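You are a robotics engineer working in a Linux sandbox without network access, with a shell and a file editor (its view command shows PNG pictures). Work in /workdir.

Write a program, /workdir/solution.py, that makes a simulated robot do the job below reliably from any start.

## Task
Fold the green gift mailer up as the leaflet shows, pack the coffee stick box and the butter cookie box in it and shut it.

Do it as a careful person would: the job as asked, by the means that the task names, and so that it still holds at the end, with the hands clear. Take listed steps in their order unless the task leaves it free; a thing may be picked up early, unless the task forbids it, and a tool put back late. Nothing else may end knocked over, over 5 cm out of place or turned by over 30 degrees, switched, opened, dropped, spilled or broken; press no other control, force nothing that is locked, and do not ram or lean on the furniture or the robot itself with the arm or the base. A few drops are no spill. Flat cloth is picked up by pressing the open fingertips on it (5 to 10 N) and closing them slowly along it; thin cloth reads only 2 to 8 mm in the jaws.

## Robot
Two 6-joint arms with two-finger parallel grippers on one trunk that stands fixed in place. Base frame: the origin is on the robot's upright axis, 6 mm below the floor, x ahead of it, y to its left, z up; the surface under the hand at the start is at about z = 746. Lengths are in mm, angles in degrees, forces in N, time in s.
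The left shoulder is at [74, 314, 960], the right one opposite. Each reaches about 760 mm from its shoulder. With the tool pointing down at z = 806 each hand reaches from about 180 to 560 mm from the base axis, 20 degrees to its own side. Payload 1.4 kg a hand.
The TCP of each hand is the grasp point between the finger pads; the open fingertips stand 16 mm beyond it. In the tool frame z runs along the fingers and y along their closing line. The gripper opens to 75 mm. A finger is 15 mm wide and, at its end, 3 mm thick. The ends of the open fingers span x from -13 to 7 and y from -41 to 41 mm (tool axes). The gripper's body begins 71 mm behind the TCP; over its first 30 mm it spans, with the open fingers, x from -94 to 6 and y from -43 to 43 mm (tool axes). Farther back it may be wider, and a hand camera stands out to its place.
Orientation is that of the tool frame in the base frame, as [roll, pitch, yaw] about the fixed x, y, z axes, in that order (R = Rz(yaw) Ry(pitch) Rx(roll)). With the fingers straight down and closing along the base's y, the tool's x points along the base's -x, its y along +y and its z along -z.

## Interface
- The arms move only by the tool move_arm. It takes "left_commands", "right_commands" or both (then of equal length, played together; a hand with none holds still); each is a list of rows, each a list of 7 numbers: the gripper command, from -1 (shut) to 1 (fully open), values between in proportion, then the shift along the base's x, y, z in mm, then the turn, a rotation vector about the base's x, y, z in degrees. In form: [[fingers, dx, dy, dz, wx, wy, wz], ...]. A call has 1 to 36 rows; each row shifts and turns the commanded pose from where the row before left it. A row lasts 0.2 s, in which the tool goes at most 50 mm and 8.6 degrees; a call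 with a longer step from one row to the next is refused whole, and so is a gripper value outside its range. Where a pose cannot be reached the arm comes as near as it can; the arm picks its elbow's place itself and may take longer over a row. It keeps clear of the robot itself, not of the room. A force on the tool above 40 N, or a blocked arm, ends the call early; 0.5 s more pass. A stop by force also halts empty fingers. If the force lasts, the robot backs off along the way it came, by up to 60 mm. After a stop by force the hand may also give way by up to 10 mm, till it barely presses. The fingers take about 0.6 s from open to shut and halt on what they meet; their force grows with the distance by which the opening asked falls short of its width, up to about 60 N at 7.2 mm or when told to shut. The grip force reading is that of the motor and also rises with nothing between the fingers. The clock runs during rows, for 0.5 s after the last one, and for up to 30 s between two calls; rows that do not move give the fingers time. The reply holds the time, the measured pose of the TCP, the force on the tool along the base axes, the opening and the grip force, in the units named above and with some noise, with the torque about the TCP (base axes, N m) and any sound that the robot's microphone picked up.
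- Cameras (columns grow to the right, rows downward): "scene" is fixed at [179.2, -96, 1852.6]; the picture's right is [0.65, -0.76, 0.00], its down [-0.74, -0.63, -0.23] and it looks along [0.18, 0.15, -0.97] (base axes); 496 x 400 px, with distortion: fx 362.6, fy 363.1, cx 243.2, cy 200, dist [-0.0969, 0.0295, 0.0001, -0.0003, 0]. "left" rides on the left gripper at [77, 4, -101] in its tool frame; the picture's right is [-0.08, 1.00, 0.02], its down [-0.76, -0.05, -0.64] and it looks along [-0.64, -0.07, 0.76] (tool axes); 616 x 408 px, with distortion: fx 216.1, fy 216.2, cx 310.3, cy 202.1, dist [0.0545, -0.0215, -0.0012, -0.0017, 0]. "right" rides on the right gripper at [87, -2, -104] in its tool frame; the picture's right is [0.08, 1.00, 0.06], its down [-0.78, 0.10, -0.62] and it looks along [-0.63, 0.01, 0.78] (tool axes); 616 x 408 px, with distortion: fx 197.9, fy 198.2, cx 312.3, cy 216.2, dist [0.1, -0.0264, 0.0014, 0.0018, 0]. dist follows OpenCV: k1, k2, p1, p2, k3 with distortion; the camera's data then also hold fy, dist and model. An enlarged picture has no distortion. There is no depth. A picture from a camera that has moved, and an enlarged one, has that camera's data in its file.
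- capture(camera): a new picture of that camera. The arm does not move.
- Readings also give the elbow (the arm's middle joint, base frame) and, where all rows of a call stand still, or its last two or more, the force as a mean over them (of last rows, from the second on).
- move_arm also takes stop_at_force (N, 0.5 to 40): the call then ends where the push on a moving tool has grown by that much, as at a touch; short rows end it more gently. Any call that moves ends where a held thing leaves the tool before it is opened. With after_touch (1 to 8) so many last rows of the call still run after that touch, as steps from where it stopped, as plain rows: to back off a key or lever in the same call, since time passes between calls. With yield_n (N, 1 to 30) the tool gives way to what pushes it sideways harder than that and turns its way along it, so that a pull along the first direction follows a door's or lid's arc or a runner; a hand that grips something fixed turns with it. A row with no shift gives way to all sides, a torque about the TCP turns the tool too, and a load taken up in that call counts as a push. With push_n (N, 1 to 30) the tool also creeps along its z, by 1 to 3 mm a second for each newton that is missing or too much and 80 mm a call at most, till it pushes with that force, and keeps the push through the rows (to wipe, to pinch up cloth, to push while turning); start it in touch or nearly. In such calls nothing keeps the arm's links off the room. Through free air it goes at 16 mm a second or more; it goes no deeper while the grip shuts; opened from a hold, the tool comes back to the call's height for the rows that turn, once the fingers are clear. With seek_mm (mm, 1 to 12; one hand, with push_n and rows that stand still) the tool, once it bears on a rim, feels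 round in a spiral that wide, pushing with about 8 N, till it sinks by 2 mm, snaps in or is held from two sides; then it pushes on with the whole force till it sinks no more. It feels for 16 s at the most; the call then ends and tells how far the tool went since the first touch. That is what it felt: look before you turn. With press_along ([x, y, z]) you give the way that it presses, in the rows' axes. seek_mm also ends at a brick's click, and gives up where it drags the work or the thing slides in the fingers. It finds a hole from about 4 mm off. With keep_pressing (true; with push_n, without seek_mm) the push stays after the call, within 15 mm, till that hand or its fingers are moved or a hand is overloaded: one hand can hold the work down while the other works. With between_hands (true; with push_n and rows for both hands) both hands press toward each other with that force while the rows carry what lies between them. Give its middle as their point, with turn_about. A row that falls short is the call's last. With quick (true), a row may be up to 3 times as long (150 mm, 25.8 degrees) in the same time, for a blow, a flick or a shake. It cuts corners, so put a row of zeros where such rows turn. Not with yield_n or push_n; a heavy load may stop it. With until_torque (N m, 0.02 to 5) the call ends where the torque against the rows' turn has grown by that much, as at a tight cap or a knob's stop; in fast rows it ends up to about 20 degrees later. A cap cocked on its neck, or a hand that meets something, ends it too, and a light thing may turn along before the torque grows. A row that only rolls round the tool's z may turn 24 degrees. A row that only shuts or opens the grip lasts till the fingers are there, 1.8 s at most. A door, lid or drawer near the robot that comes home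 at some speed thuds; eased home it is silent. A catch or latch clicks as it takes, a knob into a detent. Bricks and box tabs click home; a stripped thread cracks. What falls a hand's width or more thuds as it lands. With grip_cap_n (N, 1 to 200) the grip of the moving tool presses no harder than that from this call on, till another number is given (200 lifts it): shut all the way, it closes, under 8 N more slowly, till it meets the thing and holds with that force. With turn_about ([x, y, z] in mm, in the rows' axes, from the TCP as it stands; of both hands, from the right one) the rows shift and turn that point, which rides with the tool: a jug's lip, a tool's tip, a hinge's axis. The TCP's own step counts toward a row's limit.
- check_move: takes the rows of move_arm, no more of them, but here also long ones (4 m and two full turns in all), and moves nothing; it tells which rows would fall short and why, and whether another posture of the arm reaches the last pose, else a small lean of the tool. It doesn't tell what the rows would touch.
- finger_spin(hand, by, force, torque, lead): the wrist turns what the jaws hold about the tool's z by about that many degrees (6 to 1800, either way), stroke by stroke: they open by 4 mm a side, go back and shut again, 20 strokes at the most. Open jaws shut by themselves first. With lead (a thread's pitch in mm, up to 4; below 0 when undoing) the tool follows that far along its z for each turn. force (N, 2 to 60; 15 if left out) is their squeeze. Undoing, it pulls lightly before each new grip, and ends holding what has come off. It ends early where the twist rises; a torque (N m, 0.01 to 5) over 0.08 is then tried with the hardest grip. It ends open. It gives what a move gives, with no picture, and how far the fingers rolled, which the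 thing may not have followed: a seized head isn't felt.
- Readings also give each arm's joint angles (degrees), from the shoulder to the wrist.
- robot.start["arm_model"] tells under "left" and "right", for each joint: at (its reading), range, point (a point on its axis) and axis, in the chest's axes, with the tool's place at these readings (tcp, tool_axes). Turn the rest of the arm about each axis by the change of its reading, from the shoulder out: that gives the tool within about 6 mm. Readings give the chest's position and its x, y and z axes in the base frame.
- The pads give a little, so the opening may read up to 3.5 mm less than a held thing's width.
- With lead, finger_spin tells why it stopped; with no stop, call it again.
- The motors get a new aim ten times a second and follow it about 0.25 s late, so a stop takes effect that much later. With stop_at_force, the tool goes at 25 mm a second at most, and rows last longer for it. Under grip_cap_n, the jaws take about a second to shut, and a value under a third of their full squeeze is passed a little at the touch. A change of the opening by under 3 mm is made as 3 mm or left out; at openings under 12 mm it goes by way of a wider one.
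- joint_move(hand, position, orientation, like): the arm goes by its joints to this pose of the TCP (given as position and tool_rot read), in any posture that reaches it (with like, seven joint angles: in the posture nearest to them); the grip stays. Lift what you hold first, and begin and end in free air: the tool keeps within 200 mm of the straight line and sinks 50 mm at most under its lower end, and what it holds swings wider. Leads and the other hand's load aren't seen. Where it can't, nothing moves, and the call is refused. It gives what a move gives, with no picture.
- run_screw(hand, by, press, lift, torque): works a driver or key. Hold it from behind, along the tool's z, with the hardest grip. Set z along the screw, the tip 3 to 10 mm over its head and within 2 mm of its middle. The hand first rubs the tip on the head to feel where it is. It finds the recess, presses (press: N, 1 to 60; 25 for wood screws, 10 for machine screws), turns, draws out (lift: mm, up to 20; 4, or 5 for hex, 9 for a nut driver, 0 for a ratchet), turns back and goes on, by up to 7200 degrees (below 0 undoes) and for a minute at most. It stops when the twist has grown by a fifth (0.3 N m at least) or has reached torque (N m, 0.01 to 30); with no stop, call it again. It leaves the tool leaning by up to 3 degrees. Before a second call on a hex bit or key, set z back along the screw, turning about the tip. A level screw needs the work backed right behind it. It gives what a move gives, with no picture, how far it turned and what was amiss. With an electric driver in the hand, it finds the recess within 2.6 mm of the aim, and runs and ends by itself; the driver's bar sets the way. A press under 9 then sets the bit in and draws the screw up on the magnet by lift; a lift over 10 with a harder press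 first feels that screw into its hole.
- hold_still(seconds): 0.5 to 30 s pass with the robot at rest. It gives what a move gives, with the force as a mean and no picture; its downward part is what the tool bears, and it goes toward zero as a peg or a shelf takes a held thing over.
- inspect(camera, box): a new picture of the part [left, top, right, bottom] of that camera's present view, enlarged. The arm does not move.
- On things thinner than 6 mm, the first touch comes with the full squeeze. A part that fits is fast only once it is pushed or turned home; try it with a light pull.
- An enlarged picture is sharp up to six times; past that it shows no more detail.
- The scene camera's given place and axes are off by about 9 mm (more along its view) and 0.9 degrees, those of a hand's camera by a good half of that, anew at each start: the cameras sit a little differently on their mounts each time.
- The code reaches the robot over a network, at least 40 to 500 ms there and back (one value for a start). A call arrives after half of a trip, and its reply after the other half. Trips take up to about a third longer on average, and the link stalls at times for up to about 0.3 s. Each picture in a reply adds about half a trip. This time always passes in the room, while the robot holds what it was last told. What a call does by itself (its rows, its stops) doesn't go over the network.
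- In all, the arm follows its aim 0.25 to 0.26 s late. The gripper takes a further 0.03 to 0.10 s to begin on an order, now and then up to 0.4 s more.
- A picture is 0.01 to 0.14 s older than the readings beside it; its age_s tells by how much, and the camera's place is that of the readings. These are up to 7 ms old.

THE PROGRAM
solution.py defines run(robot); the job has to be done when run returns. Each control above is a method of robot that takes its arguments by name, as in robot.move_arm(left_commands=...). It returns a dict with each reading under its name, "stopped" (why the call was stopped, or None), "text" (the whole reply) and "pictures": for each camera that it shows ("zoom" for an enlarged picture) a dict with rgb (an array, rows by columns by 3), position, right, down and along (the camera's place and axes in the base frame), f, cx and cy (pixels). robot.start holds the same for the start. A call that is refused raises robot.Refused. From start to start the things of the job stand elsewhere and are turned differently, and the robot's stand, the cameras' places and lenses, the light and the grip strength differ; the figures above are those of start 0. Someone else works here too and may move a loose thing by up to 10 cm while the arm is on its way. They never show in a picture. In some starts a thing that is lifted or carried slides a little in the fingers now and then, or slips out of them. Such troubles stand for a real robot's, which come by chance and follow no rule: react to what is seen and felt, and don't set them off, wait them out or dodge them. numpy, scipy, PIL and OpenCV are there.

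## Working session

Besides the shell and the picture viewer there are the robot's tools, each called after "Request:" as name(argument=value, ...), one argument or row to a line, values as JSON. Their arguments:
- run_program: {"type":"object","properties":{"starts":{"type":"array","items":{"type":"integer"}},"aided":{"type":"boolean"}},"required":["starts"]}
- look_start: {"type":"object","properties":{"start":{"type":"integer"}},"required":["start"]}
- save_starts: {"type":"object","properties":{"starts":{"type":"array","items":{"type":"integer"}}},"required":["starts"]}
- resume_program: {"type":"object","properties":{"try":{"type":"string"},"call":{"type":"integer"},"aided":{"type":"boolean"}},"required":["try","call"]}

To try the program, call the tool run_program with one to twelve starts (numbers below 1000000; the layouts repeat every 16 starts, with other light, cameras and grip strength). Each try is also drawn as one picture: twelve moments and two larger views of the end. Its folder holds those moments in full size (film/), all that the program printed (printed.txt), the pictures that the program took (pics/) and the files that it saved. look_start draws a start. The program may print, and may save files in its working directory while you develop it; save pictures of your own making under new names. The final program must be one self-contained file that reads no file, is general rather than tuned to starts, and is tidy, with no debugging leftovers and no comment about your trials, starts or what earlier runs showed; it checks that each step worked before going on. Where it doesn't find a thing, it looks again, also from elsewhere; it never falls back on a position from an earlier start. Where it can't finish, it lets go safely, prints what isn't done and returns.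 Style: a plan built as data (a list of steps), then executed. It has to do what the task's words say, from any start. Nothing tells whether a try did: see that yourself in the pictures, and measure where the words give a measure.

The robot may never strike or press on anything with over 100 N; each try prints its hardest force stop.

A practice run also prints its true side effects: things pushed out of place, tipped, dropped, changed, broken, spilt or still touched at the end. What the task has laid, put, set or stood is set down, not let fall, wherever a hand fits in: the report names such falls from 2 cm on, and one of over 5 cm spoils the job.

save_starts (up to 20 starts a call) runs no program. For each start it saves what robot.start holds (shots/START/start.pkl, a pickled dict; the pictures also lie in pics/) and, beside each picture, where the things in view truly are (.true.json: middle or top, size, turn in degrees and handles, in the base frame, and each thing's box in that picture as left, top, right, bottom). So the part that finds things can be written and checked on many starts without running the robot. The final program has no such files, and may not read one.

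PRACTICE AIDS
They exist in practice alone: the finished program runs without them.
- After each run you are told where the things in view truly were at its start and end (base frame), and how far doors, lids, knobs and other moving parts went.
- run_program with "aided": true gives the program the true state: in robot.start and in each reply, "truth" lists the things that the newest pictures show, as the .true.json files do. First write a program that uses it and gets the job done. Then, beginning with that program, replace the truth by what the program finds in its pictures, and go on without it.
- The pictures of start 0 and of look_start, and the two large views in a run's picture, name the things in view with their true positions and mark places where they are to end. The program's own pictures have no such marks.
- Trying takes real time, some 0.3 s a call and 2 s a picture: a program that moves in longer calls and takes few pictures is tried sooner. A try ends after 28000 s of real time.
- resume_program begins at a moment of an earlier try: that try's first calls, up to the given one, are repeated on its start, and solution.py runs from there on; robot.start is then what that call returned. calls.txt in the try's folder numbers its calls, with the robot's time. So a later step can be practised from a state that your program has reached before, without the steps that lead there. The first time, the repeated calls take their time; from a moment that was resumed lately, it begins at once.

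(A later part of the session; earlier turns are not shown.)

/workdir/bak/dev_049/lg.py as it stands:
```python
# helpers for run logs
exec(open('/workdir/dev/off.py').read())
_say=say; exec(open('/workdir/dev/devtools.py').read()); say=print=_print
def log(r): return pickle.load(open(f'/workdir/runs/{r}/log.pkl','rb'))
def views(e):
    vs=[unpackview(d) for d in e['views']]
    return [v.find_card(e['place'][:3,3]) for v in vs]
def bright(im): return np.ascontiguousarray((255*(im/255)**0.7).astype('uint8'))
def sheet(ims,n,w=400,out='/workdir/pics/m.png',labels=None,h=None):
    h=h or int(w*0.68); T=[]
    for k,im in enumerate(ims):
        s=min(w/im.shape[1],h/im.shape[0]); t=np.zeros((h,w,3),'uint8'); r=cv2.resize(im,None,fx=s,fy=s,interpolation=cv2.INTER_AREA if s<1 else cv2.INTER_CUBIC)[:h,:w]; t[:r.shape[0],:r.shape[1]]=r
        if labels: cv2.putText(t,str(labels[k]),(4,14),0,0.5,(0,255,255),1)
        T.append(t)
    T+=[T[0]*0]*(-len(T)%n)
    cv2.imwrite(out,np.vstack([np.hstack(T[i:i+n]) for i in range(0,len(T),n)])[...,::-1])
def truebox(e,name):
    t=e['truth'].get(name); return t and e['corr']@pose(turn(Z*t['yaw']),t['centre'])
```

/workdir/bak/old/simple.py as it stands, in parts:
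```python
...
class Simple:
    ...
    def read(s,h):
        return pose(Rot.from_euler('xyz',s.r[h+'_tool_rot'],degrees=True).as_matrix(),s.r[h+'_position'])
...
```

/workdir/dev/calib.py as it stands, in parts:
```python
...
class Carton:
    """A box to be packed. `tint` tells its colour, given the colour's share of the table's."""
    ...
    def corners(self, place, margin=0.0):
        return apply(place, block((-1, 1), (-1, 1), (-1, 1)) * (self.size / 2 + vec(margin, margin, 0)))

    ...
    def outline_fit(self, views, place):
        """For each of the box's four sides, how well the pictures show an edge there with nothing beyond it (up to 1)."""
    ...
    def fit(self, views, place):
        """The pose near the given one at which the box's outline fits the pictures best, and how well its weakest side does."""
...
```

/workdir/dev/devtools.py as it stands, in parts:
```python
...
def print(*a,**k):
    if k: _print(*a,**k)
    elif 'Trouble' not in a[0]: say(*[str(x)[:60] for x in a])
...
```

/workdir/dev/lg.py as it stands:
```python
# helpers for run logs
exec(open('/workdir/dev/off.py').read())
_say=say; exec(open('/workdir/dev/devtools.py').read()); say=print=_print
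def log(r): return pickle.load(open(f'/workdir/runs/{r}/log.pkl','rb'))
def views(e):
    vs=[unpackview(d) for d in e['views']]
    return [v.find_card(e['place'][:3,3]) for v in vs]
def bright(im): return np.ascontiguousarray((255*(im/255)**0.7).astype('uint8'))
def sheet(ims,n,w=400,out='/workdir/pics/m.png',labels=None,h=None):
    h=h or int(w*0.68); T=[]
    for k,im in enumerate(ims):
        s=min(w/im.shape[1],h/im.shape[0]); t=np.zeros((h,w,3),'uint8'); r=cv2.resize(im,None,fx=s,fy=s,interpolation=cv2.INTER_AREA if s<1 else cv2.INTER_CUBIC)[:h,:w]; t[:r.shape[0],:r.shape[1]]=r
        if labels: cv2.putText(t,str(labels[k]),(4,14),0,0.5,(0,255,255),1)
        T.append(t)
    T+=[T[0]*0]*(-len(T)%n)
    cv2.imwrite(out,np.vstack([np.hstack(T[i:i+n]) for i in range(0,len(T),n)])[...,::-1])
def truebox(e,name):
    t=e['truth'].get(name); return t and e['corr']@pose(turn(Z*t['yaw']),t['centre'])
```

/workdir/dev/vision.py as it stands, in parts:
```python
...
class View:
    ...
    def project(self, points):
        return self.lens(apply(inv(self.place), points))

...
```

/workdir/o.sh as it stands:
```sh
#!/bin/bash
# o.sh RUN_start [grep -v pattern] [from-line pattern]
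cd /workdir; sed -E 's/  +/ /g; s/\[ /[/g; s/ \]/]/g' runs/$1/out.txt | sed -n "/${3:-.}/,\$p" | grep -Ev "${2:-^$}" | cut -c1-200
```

View /workdir/pics/m.png

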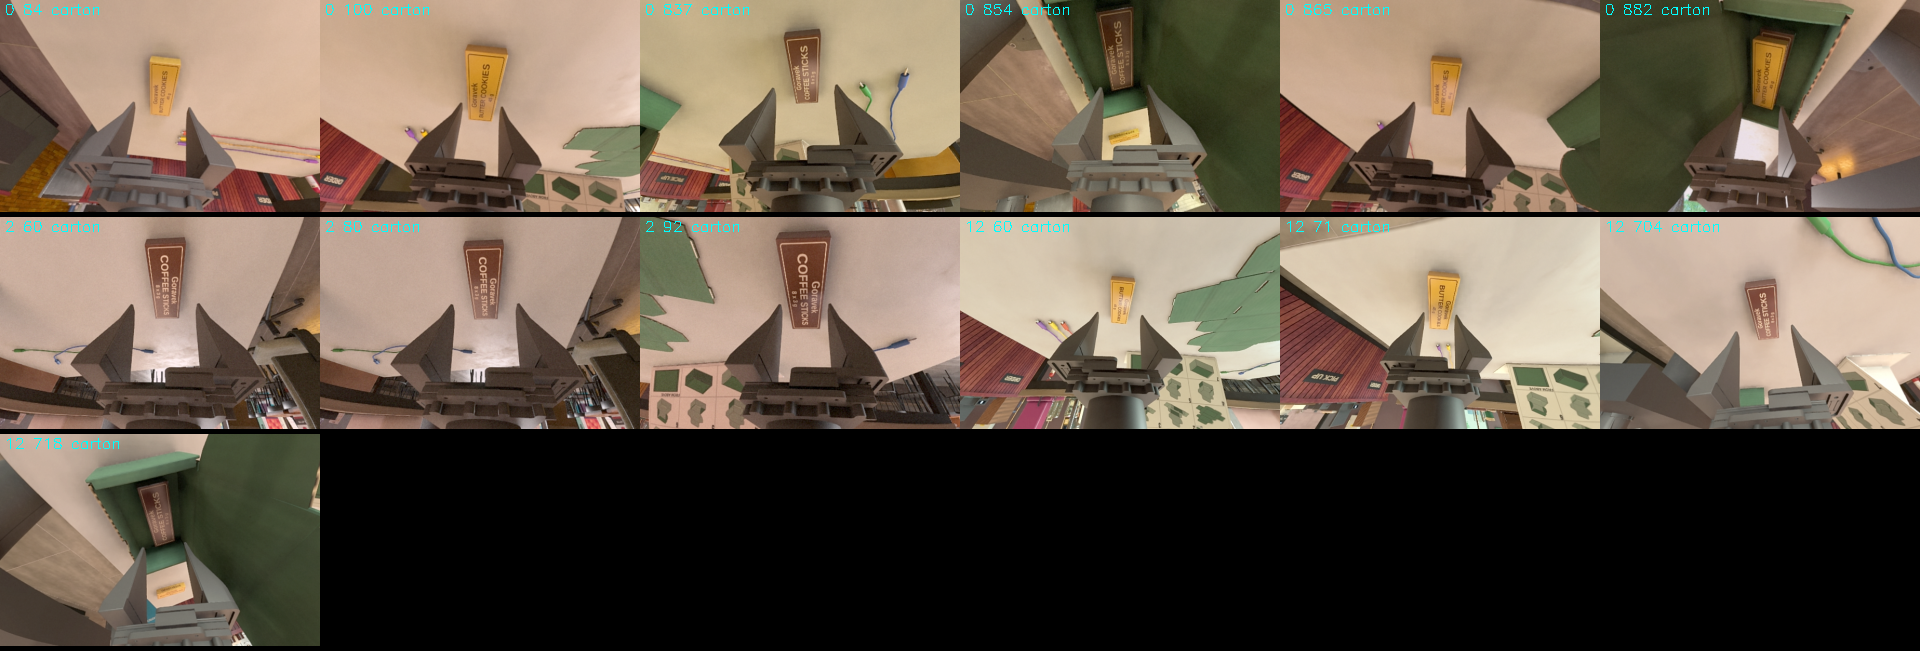

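```bash
cd /workdir && ./o.sh 049_start2 | grep -E "cal|eyes|misf" | head -14; for s in 0 3 4 9 12 34; do echo == $s; ./o.sh 049_start$s | grep -E "eyes|misf" | cut -d' ' -f2- | tr '\n' ' '; done; python3 - <<'E'
exec(open('/workdir/dev/lg.py').read())
c=Carton('coffee stick box',(125,46,19),brown); ims=[]
for e in log('049_start2'):
    if e['tag']=='carton':
        v=views(e)[0]; Q,_=c.fit([v],e['more'][1]); print(v.f,v.centre,v.dist,c.outline_fit([v],Q))
        im=cv2.resize(bright(v.rgb),None,fx=3,fy=3,interpolation=cv2.INTER_CUBIC)
        for P,col in((Q,(0,255,0)),(truebox(e,c.name),(255,0,0))): cv2.polylines(im,[cv2.convexHull(np.round(v.project(c.corners(P))*3+1).astype(np.int32))],True,col,1)
        ims.append(im[:750,700:1200])
sheet(ims,3,400,h=600)
E
```

```text
[8] cal left 0.86 [-27.8 -7.9 16.9 -1.3 -3.8 1.6]
[11] cal left 0.9 [7.9 6.6 -6.6 -0.1 -0.7 -0.2]
[15] cal left 0.87 [-1. 1.3 -12.6 2.1 0.8 -1.1]
[19] cal left 0.95 [-4.1 3.1 -0.3 -0.4 -0.1 -0.1]
[23] cal left 0.81 [8.8 -0.7 -4.3 0.4 0.5 -0.3]
[23] eyes [-4. -3. 3.6] [-5. -3.5 4.9] [-4.6 -2.7 4.4]
[23] misfits [5.7 3.2 3.2 5.6 5.2]
[30] cal right 0.84 [-17.5 8.2 1.3 0.3 -2.1 3.5]
[33] cal right 0.83 [3.3 -3.9 -6.4 -2.7 -0. -0.1]
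[36] cal right 0.89 [2.7 -5.6 -5.3 -0.1 1.2 0.6]
[39] cal right 0.9 [-1.5 0.2 -0. -0.6 0.4 -0.3]
[42] cal right 0.87 [-0.7 0.3 -1.3 -0.3 0.9 0.]
[42] misfits [1.4 1.4 2.4 1.2 0.9]
== 0
eyes [2.5 0.5 -7.1] [2.3 0.6 -6.8] misfits [1.8 1.5 1.7 1.3 1.6] eyes [1.2 2. 0.8] [1.3 2.4 0.8] misfits [1.2 0.4 0.8 0.9 0.6] eyes [0.1 -0. -0.1] [-0.1 0. 0.1] [-1.2 0.4 1.6] misfits [1.4 4.3 1.4 3.4 1.2 2.3 2.5 2.3 0.7 1.3 1.4] eyes [-0. -0.2 -0.] [0. 0.2 0.] [0.4 -0.1 -0.5] misfits [2. 3.1 2.7 5.9 2.7 1.8 1.9 2.8 3.1 4.3 1.] == 3
eyes [-0.7 1.5 1.1] [-3.7 0.9 4.7] misfits [1.4 0.9 1. 2.5 2.4] eyes [0.3 1. 10.4] misfits [1.8 1.7 1.9 1.2 1.] eyes [1.5 0.3 -1.8] [-1.5 -0.3 1.8] [0.1 -0.5 -0.1] misfits [3.5 2.7 2.2 2.3 3.8 2. 1.5 2.3 2.3 1.4 1.8] eyes [0. 0. 0.] [0.7 0.2 -0.8] [0.6 0.2 -0.7] misfits [2.6 4.3 1.8 1.4 1.5 1.1 0.9 1.2 2.9 3.2 2.1] == 4
eyes [-1.4 -4.1 -1.4] [-1.4 -4.1 -1.4] misfits [1.8 2.5 0.8 1. 0.8] misfits [1.6 1.8 0.8 2.4 2.] eyes [-0. -0. 0.] [0. 0. -0.] [0.2 0.1 -0.2] misfits [2.2 2.6 4. 2.5 1.8 3.3 2.3 1.9 3.5 2.8 3.1] eyes [2.5 6.3 6.3] [2.5 6.5 6.3] [4.6 6.6 4.] misfits [2.3 1.3 2.5 2.4 3. 2.8 3.2 2. 1.7 2.2 1.3] == 9
eyes [-7.8 -2.1 2.2] misfits [1.1 1.1 0.9 1.1 0.5] eyes [-1.9 -4.6 3.] [-2.7 -4. 4.] [0.5 -4.8 -0.1] misfits [2.4 1.4 2.6 2.2 0.9] eyes [0. 0. 0.] [1.6 0.3 -2.] [-0.8 -0.3 0.9] misfits [1.6 2.1 1.9 3.3 3.9 1.7 2. 2.8 2.7 1.3 2.5] eyes [0. 0. 0.] [-0.8 0.5 1.] [2.4 -0.3 -3.1] misfits [1.3 2.6 2.6 1. 1.8 2.5 3.6 3.3 1. 1.7 2.5] == 12
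misfits [1.6 1.5 2. 1.7 1.3] misfits [0.9 1.4 1.7 1.1 0.8] eyes [10.2 -1.4 -0.7] [8.9 -1.1 0.7] [8.9 -1.1 0.7] misfits [3.4 2.7 1.7 3.3 3.7 2.1 2.1 3. 1.6 3.2 2.2] eyes [-0.4 -1. 1.4] [-1. -1.2 2.2] [0.7 -0.6 0.1] misfits [3.8 1.8 2.9 1.6 1.4 2.3 1.2 1.6 2.4 1.5 1.5] == 34
eyes [5.8 -4.8 2.5] misfits [1. 1.1 1.5 1.1 0.9] misfits [1.4 1.7 1. 0.9 1.2] eyes [0. 0. 0.] [-0.6 0.3 0.8] misfits [16.4 6.2 5. 2.4 2.8 2.8 3.3 3. 5. 3.7 4.6] misfits [1.1 2.8 1.6 1.3 1.7 2.6 2.9 3.1 1.6 1.9] eyes [1.6 1.7 1.9] [0.9 2.8 3.] misfits [2.3 1.5 2.5 3.4 1.9 3.5 1.7 1.3 3.2 3.5] [222.9 223. ] [313.8 204.8] [ 0.1 -0.   0.   0.   0. ] [0.  0.8 0.8 0.5]
[222.9 223. ] [313.8 204.8] [ 0.1 -0.   0.   0.   0. ] [0.3 0.7 0.7 0.7]
[222.9 223. ] [313.8 204.8] [ 0.1 -0.   0.   0.   0. ] [ 0.8 -0.   0.8  0.1]
```

View /workdir/pics/m.png

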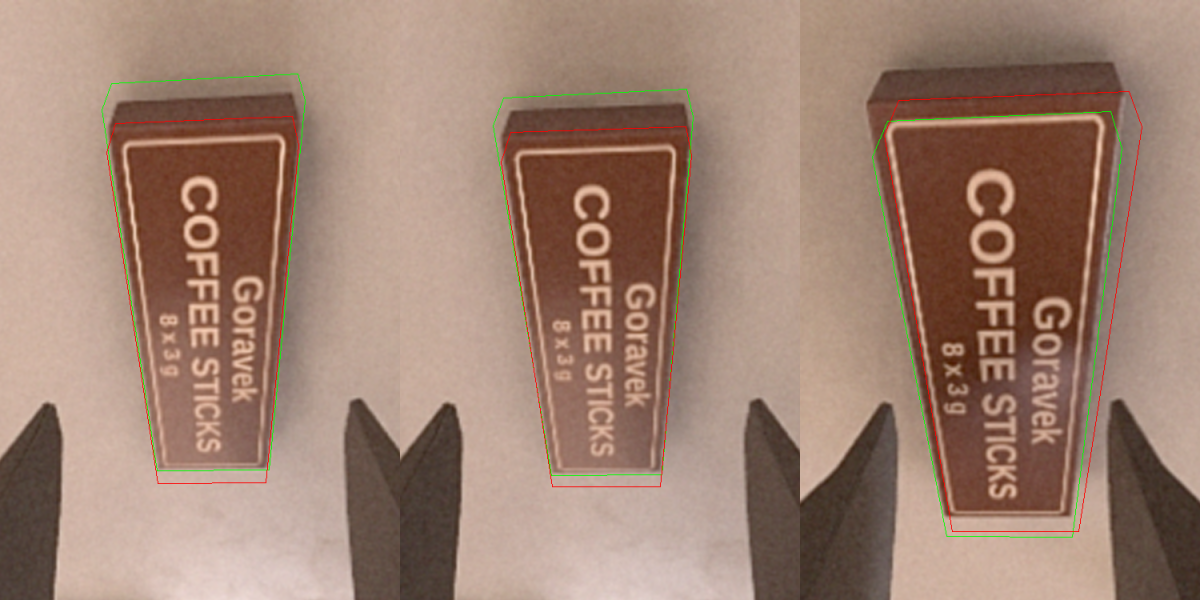

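```bash
cd /workdir && for s in 0 3 4 9 12 34; do echo == $s; ./o.sh 049_start$s 'PEEK (caught|tilted)' | grep -E "caught|tilted|LOOK" | sed -E 's/^\[[0-9]+\] +(caught|tilted)/\1/; s/moved/m/; s/LOOK //' | awk '/^caught|^tilted/{printf "%s ",$0;next}{print}' | grep caught | sed -E 's/ err \[[^]]*\]//; s/tilted ([-0-9.]+) \[[^]]*\] \[[^]]*\]/t \1/; s/caught//' ; done
```

```text
== 0
 13.2 [-5.6 4.5 -5.4] [-5.2 69.1 -7.4] t -4.4 [298] 0.93 m [0.5 -1.8 0.3] Lbe 10/9
 13.95 [-3.2 4.3 -5.5] [-2.5 69.3 -7.5] t -4.25 [321] 0.92 m [-1.2 -5.9 0.2] Lbe 25/23
 12.79 [-4.4 -6.1 -4.4] [-3.8 -70.4 -6.3] t -5.91 [343] 0.92 m [0.7 -1.1 -0.4] Rbe 1/0
 12.79 [-4.5 -6.7 -4.6] [-4.5 -71. -6.5] t -6.71 [366] 0.92 m [-0.3 -0.6 -0.1] Rbe 3/2
 8.58 [-4.7 -9.5 -4.7] [-4.6 -69.6 -6.5] t -4.22 [388] 0.89 m [0.9 4.1 -0.2] Rbe 19/19
 7.29 [-3.4 -4.5 -2.9] [-75.4 -4.9 -7.6] t -4.61 [409] 0.89 m [0.8 0.7 0.1] front 11/6
 8.75 [-4.1 -3.5 -2.9] [-76.7 -3.7 -7.] t -5.85 [431] 0.9 m [4.5 -0.7 0.2] front 10/6
 5.97 [-6.6 -3.1 -2.5] [-76.7 -2.4 -4.5] t -6.53 [451] 0.9 m [1.6 -0.1 0.] front 12/7
 8.22 [-5.7 -2.4 -2.7] [-77.7 -1.6 -4.7] t -2.78 [471] 0.9 m [0.1 -0.6 0.3] front 21/17
== 3
 12.1 [-5.9 4.3 -7.1] [-5.3 67.9 -9.2] t -7.1 [270] 0.92 m [-0.4 -1.2 0.7] Lbe 14/14
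 14.1 [-5.8 -4.7 -4.6] [-5.1 -70.3 -7.] t -4.2 [291] 0.9 m [0.1 2.4 -0.2] Rbe 20/20
 -1.2 [-13.5 -3.3 -3.1] [-77.1 -2.8 -4.3] t -3.7 [313] 0.93 m [-0.6 1.3 0.1] front 13/12
 3.59 [-10.4 -4.4 -3.3] [-77.6 -3.8 -4.6] t -3.51 [333] 0.92 m [-1.3 -0.9 -0.1] front 23/22
== 4
 13.4 [-2.6 5.6 -2.2] [-2.3 70.4 -4.5] t -4.5 [235] 0.9 m [-0.3 -1.7 -0.] Lbe 22/21
 14.0 [-4.4 -5.5 -3.4] [-3.4 -71. -5.5] t -4.5 [256] 0.89 m [-0.1 3.8 -0.] Rbe 22/21
== 9
 13.6 [-6.3 6.3 -4.7] [-5.7 71.3 -6.8] t -6.1 [262] 0.92 m [0.4 0.6 0.3] Lbe 4/4
 12.33 [-3.6 7.5 -4.3] [-3.1 71.3 -6.5] t -3.87 [283] 0.92 m [0.2 -5.4 0.2] Lbe 23/22
 13.6 [-4.2 -6.5 -4.3] [-3.7 -71.6 -6.2] t -6.1 [304] 0.92 m [0.5 -1.5 -0.4] Rbe 3/3
 13.09 [-3.7 -6.5 -4.1] [-2.5 -71. -6.] t -4.51 [327] 0.88 m [-0.6 4.5 -0.2] Rbe 22/21
 4.9 [-7.4 -1.4 -2.9] [-77.1 -0.7 -4.9] t -7.5 [348] 0.88 m [-1.1 0.6 0.1] front 2/nan
 4.59 [-6.8 -2. -2.6] [-76.2 -1.5 -4.8] t -5.61 [369] 0.88 m [0.5 -0.1 0.2] front 11/nan
 -0.88 [-13.1 -2.6 -3.] [-76.1 -2.6 -5.] t -3.58 [389] 0.87 m [-1.1 -0.7 0.1] front 23/nan
== 12
 13.5 [-5.4 5.8 -6.2] [-4.3 70.7 -7.8] t -6.1 [263] 0.92 m [-0.2 2. 0.5] Lbe 4/4
 5.93 [-8. 12.7 -5.7] [-7.5 70.1 -7.3] t -4.87 [286] 0.92 m [0.8 0.7 0.7] Lbe 23/21
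 13.9 [-4.2 -4.1 -4.] [-3.5 -69.5 -6.7] t -4.0 [307] 0.9 m [-0.5 3.3 -0.4] Rbe 22/22
 -0.7 [-12.4 -3.4 -3.5] [-76.5 -2.4 -4.4] t -4.6 [329] 0.9 m [3.1 -0.2 0.4] front 2/nan
 -0.31 [-12.8 -2.2 -3.4] [-77.3 -1.4 -4.3] t -4.41 [350] 0.88 m [-0.3 0.8 0.] front 20/nan
== 34
 12.9 [-3.2 8.2 -2.8] [-2.7 72.6 -4.2] t -6.4 [274] 0.9 m [0.4 1.7 0.5] Lbe 3/3
 10.09 [-5.2 10.2 -2.8] [-5.2 71.8 -4.3] t -4.71 [297] 0.89 m [-0.5 -2.3 0.2] Lbe 18/18
 15.19 [-5.5 -4.6 -5.4] [-4.2 -71.3 -7.2] t -7.41 [320] 0.89 m [0.1 -0.7 -0.2] Rbe 3/2
 15.28 [-3.2 -4.6 -5.3] [-1.7 -71.3 -7.] t -4.22 [343] 0.85 m [-0.6 3.1 -0.2] Rbe 21/20
 -1.21 [-13. -3.4 -2.9] [-76.6 -3.2 -4.9] t -5.61 [364] 0.85 m [0.1 0.3 0.2] front 1/nan
 1.68 [-10.9 -4.3 -3.1] [-77.3 -3.5 -5.] t -6.32 [384] 0.83 m [0.2 -0.8 0.2] front 10/8
 3.84 [-9.5 -3. -3.1] [-77.5 -2.1 -4.9] t -3.06 [403] 0.84 m [2. -0.9 0.3] front 18/14
```

```bash
cd /workdir && for s in 0 3 9 12 34; do echo == $s; ./o.sh 049_start$s 'fol |draw |seat |load|BOX|pinched|STEP' 'fold the front wall' | sed -E 's/moved/m/; s/LOOK //; s/PEEK //; s/tilt 0 //; s/NOTE None//; s/\.[0-9]?([] ])/\1/g' | cut -c1-130; done
```

```text
== 0
[504] over m [-0 0 0 0] front=158 Lfe=-69 Rfe=-69
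[516] 0.84 m [1 -0 -0] err [1 0 0 -0] front 89/90 Lfe -34/-35 Rfe -35/-35
[539] 0.88 m [-4 -3 -1] err [0 0 0 -0] front 88/87 Lfe 30/30
[563] 0.89 m [-6 -2 -3] err [0 -0 0 -0] front 88/88 Lfe 91/92
[586] 0.86 m [-0 1 0] err [0 -0 0 -0] front 86/87 Rfe 31/30
[610] 0.87 m [-4 1 2] err [0 0 0 -0] front 86/86 Rfe 90/91
[636] over m [-0 0 0 0] Lbe=172
[648] 0.84 m [-0 0 0] err [0 -0 0 -0] Lbe 99/100
[674] over m [-0 -0 0 0] Rbe=172
[686] 0.89 m [0 0 -0] err [1 0 0 -0] Rbe 101/100
[704] 0.86 m [-1 -2 -1] err [1 0 0 -0] back 25/26 lid 1/0
[721] 0.78 m [-0 -0 -0] err [0 -0 0 -0] back 59/60 lid 2/0
[740] 0.74 m [0 -0 -0] err [0 0 -1 -0] back 86/87 lid 1/0
[750] rocked m [2 -1 12 1] tilt 7 Router=6
[771] curled m [-4 -6 0 4] Lbe=93 Louter=90 Ltop=99 Linner=54 Rfe=95 Rbe=75
[778]  {'heard': 'click, click'}
[785] 0.64 m [-2 -4 0] err [0 -0 0 -0] lid -5/-2
[795] rocked m [-0 3 9 0] tilt 5 lid=-2
[815] curled m [-0 4 0 0] Rbe=91 Router=90 Rtop=99 Rinner=44
[824]  {'heard': 'click, click'}
[833] 0.66 m [2 3 0] err [0 -0 0 -0] lid -2/nan
[859] 0.67 m [-4 0 0] err [1 0 0 -0] lid -0/nan
[882] TROUBLE the butter cookie box is not where it was
[885] trouble m [-1 -0 0 0] 
[899] box butter cookie box [573 -450 752] -3 0.21 -0.14
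[899] box butter cookie box [371 639 752] 25 0.17 -0.01
[899] box butter cookie box [572 -439 752] -177 0.17 -0.1
[899] TROUBLE the butter cookie box is not to be seen
[902] trouble m [-0 -0 0 0] 
[902] STOPPED
[902] END real 1469
== 3
[363] over m [1 0 0 -0] front=159 Lfe=-72 Rfe=-72
[375] 0.85 m [0 0 -0] err [-0 0 0 -0] front 87/90 Lfe -33/-36 Rfe -30/-36
[400] 0.86 m [-7 -2 -1] err [-1 0 0 0] front 87/87 Lfe 27/27
[421] 0.88 m [-5 -2 -2] err [-0 -0 0 -0] front 87/87 Lfe 92/92
[444] 0.88 m [-8 3 4] err [-0 -0 0 -0] front 85/86 Rfe 26/25
[466] 0.87 m [-3 1 0] err [-0 0 0 0] front 86/85 Rfe 91/92
[490] over m [0 -0 0 -0] Lbe=172
[502] 0.89 m [0 -0 -0] err [-0 -0 0 -0] Lbe 100/100
[527] over m [0 0 0 -0] Rbe=172
[539] 0.88 m [-0 0 0] err [-0 0 0 0] Rbe 101/100
[557] 0.87 m [-0 -0 -0] err [-1 0 0 -0] back 25/26 lid 3/0
[575] 0.81 m [0 1 1] err [-0 0 0 -0] back 60/61 lid 1/0
[592] 0.78 m [-0 -0 -0] err [-1 0 0 -0] back 86/87 lid 1/0
[601] rocked m [2 -1 10 0] tilt 6 Router=6
[621] curled m [1 -5 0 1] Lbe=94 Louter=90 Ltop=98 Linner=44
[640] 0.64 m [1 -4 1] err [0 0 -1 0] tilt 1 back 81/82 Louter 93/90 Ltop 62/72 Linner 107/108
[641] STOPPED
[641] END real 1050
== 9
[416] over m [0 0 0 -0] front=160 Lfe=-74 Rfe=-74
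[428] 0.87 m [0 -0 -0] err [-0 0 0 0] front 90/93 Lfe -37/-39 Rfe -37/-39
[453] 0.88 m [-4 -2 -1] err [-0 -0 0 0] front 88/87 Lfe 27/27
[477] 0.88 m [-4 -3 -1] err [-0 -0 0 0] front 88/87 Lfe 94/92
[501] 0.88 m [-0 1 0] err [-0 -0 0 0] front 87/88 Rfe 38/36
[524] 0.87 m [-8 4 4] err [-0 -0 0 0] front 87/nan Rfe 88/89
[550] over m [0 0 0 0] Lbe=172
[562] 0.88 m [0 0 -0] err [-0 -0 0 0] Lbe 101/102
[590] over m [0 0 0 -0] Rbe=172
[602] 0.89 m [0 0 0] err [-0 0 0 0] Rbe 103/102
[617] 0.85 m [-0 1 0] err [0 0 0 0] back 24/26 lid 3/0
[632] 0.83 m [2 -2 1] err [0 -1 -1 0] back 60/61 lid 2/0
[649] 0.72 m [-1 1 0] err [-1 0 -1 0] back 86/88 lid 2/0
[659] rocked m [1 -1 11 0] tilt 6 Router=6
[679] curled m [1 -2 0 1] Lbe=93 Louter=90 Ltop=99 Linner=48
[688]  {'heard': 'click, click'}
[696] 0.61 m [2 -4 0] err [1 -1 -1 0] lid -2/0
[704] rocked m [1 1 8 0] tilt 5 
[724] curled m [1 1 0 0] Rfe=91 Rbe=91 Router=90 Rtop=99 Rinner=43
[733]  {'heard': 'click, click'}
[742] 0 m [2 1 0] err [0 0 0 0] lid 0/nan
[769] 0.71 m [-4 0 0] err [0 0 0 0] lid 1/nan
[796] 0 m [0 -1 -0] err [1 -0 0 0] lid 1/nan
[828] 0.74 m [2 -0 0] err [-0 -1 0 0] lid -0/-1 tuck 2/1 Lwing 94/95
[863] 0.75 m [4 0 0] err [1 -0 0 -0] lid 1/-0 tuck 1/1 Rwing 95/96
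[880] 0.72 m [-0 1 -0] err [1 0 0 0] lid 2/2 tuck 39/40
[903] tucked m [-0 -0 0 -0] lid=65 tuck=114
[918] 0.73 m [1 0 -0] err [1 0 0 0] lid 89/nan tuck 86/nan
[920] The mailer is folded, packed and shut.
[920] END real 2056
== 12
[380] over m [2 1 0 -0] front=160 Lfe=-73 Rfe=-73
[392] 0.88 m [2 1 -0] err [0 0 0 -0] front 90/93 Lfe -37/-39 Rfe -37/-39
[413] 0.88 m [-2 -2 -0] err [0 0 0 -0] front 87/88 Lfe 32/32
[434] 0.89 m [-3 -2 -1] err [0 -0 0 -0] front 87/87 Lfe 94/92
[456] 0.87 m [-7 3 4] err [0 0 0 -0] front 85/86 Rfe 23/22
[479] 0.87 m [-5 1 2] err [0 0 0 -0] front 85/86 Rfe 90/92
[507] over m [0 -0 0 0] Lbe=172
[519] 0.88 m [0 -0 -0] err [0 0 0 -0] Lbe 102/101
[546] over m [-0 -0 0 0] Rbe=172
[558] 0.89 m [0 0 0] err [0 0 0 -0] Rbe 101/102
[572] 0.85 m [0 -0 0] err [0 0 0 -0] back 25/26 lid 2/0
[589] 0.83 m [1 -1 0] err [0 -0 0 -0] back 59/60 lid 1/0
[607] 0.78 m [-0 0 0] err [-0 0 0 -0] back 87/88 lid 2/0
[617] rocked m [2 -3 10 0] tilt 6 Router=6
[637] curled m [2 -7 0 1] Lfe=90 Lbe=94 Louter=90 Ltop=98 Linner=46 Rfe=94 Rbe=74
[647]  {'heard': 'click, click'}
[654] 0.59 m [2 -6 0] err [1 0 -2 0] tilt 1 lid -6/-5
[662] rocked m [-1 0 9 -0] tilt 6 
[682] curled m [0 0 0 -0] Rbe=92 Router=90 Rtop=99 Rinner=45
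[691]  {'heard': 'click, click'}
[700] 0.78 m [5 3 -2] err [1 0 0 -0] lid -2/nan
[718] TROUBLE the coffee stick box is not where it was
[721] trouble m [-5 -0 0 1] 
[735] box coffee stick box [411 -7 752] 98 0.69 -0.13
[735] box coffee stick box [839 -468 752] 137 0.47 -0.21
[735] box coffee stick box [127 526 752] 102 0.37 0.0
[735] TROUBLE the coffee stick box is not to be seen
[738] trouble m [-6 -0 0 1] 
[738] STOPPED
[738] END real 1477
== 34
[434] over m [1 0 0 -0] front=159 Lfe=-72 Rfe=-72
[446] 0.77 m [0 0 0] err [-0 -0 0 0] front 88/91 Lfe -33/-37 Rfe -35/-37
[471] 0.81 m [0 -1 -0] err [-0 0 0 0] front 87/88 Lfe 25/25
[497] 0.83 m [-8 -3 -4] err [-0 -0 0 -0] front 86/87 Lfe 89/90
[519] 0.83 m [-3 2 2] err [-0 -0 0 -0] front 85/86 Rfe 46/44
[543] 0.82 m [-4 4 2] err [-0 0 0 0] front 85/85 Rfe 90/91
[569] over m [0 -0 0 -0] Lbe=172
[581] 0.83 m [-0 -0 -0] err [-1 -0 0 0] Lbe 100/101
[607] over m [1 0 0 -0] Rbe=172
[619] 0.87 m [0 -0 -0] err [-0 -0 0 0] Rbe 100/101
[636] 0.83 m [1 1 -0] err [0 1 0 0] back 25/26 lid 1/0
[655] 0.78 m [2 -2 0] err [0 -1 0 -0] back 60/60 lid 2/0
[670] 0.74 m [-0 1 0] err [0 1 -1 0] back 86/87 lid 2/-0
[679] rocked m [0 -2 11 0] tilt 6 Router=6
[699] curled m [-2 -5 0 2] Lbe=94 Louter=90 Ltop=98 Linner=48 Rbe=73
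[708]  {'heard': 'click, click'}
[716] 0.59 m [-2 -6 0] err [-0 -2 -1 -0] lid -6/-3
[724] rocked m [1 4 9 0] tilt 6 
[744] curled m [1 2 0 0] Rbe=91 Router=90 Rtop=99 Rinner=48
[753]  {'heard': 'click, click'}
[762] 0.59 m [3 3 -0] err [0 0 0 0] lid -2/nan
[790] 0.58 m [-2 -0 -0] err [-0 0 0 0] lid -0/nan
[815] 0.61 m [0 -0 -0] err [0 -0 0 0] lid -0/nan
[846] 0.72 m [0 0 -0] err [0 0 0 0] lid 0/-1 tuck 1/-1 Lwing 94/95
[881] 0 m [3 -0 -0] err [0 -0 0 -0] lid 1/0 tuck 2/1 Rwing 97/96
[900] 0.74 m [0 -0 0] err [0 -0 0 0] lid -2/-1 tuck 44/43
[924] tucked m [-0 -0 0 -0] lid=65 tuck=116
[939] 0.81 m [1 0 -0] err [2 0 0 0] lid 96/88 tuck 83/nan
[941] The mailer is folded, packed and shut.
[941] END real 1731
```

```bash
cd /workdir && ls && wc -l dev/*.py && cat mk.sh o.sh
```

```text
__pycache__
bak
dev
dr.sh
last.sh
mk.sh
mont.py
o.sh
pics
runs
shots
show_truth.py
solution.py
start0
v.py
   295 dev/arms.py
   129 dev/base.py
   296 dev/calib.py
   118 dev/devtools.py
   113 dev/dry.py
   379 dev/fold.py
    18 dev/lg.py
    11 dev/off.py
   360 dev/plan.py
   389 dev/vision.py
    26 dev/vt.py
  2134 total
#!/bin/bash
# mk.sh 'extra python' [checkpoint.pkl ...]
cd /workdir
X="$1"; shift
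{ for f in $(cat dev/ORDER); do cat dev/$f.py; done; cat dev/devtools.py; echo "CKS=["; for c in "$@"; do echo "'$(base64 -w0 $c)',"; done; echo "]"; echo -e "$X"; } > solution.py
python3 -m py_compile solution.py
#!/bin/bash
# o.sh RUN_start [grep -v pattern] [from-line pattern]
cd /workdir; sed -E 's/  +/ /g; s/\[ /[/g; s/ \]/]/g' runs/$1/out.txt | sed -n "/${3:-.}/,\$p" | grep -Ev "${2:-^$}" | cut -c1-200
```

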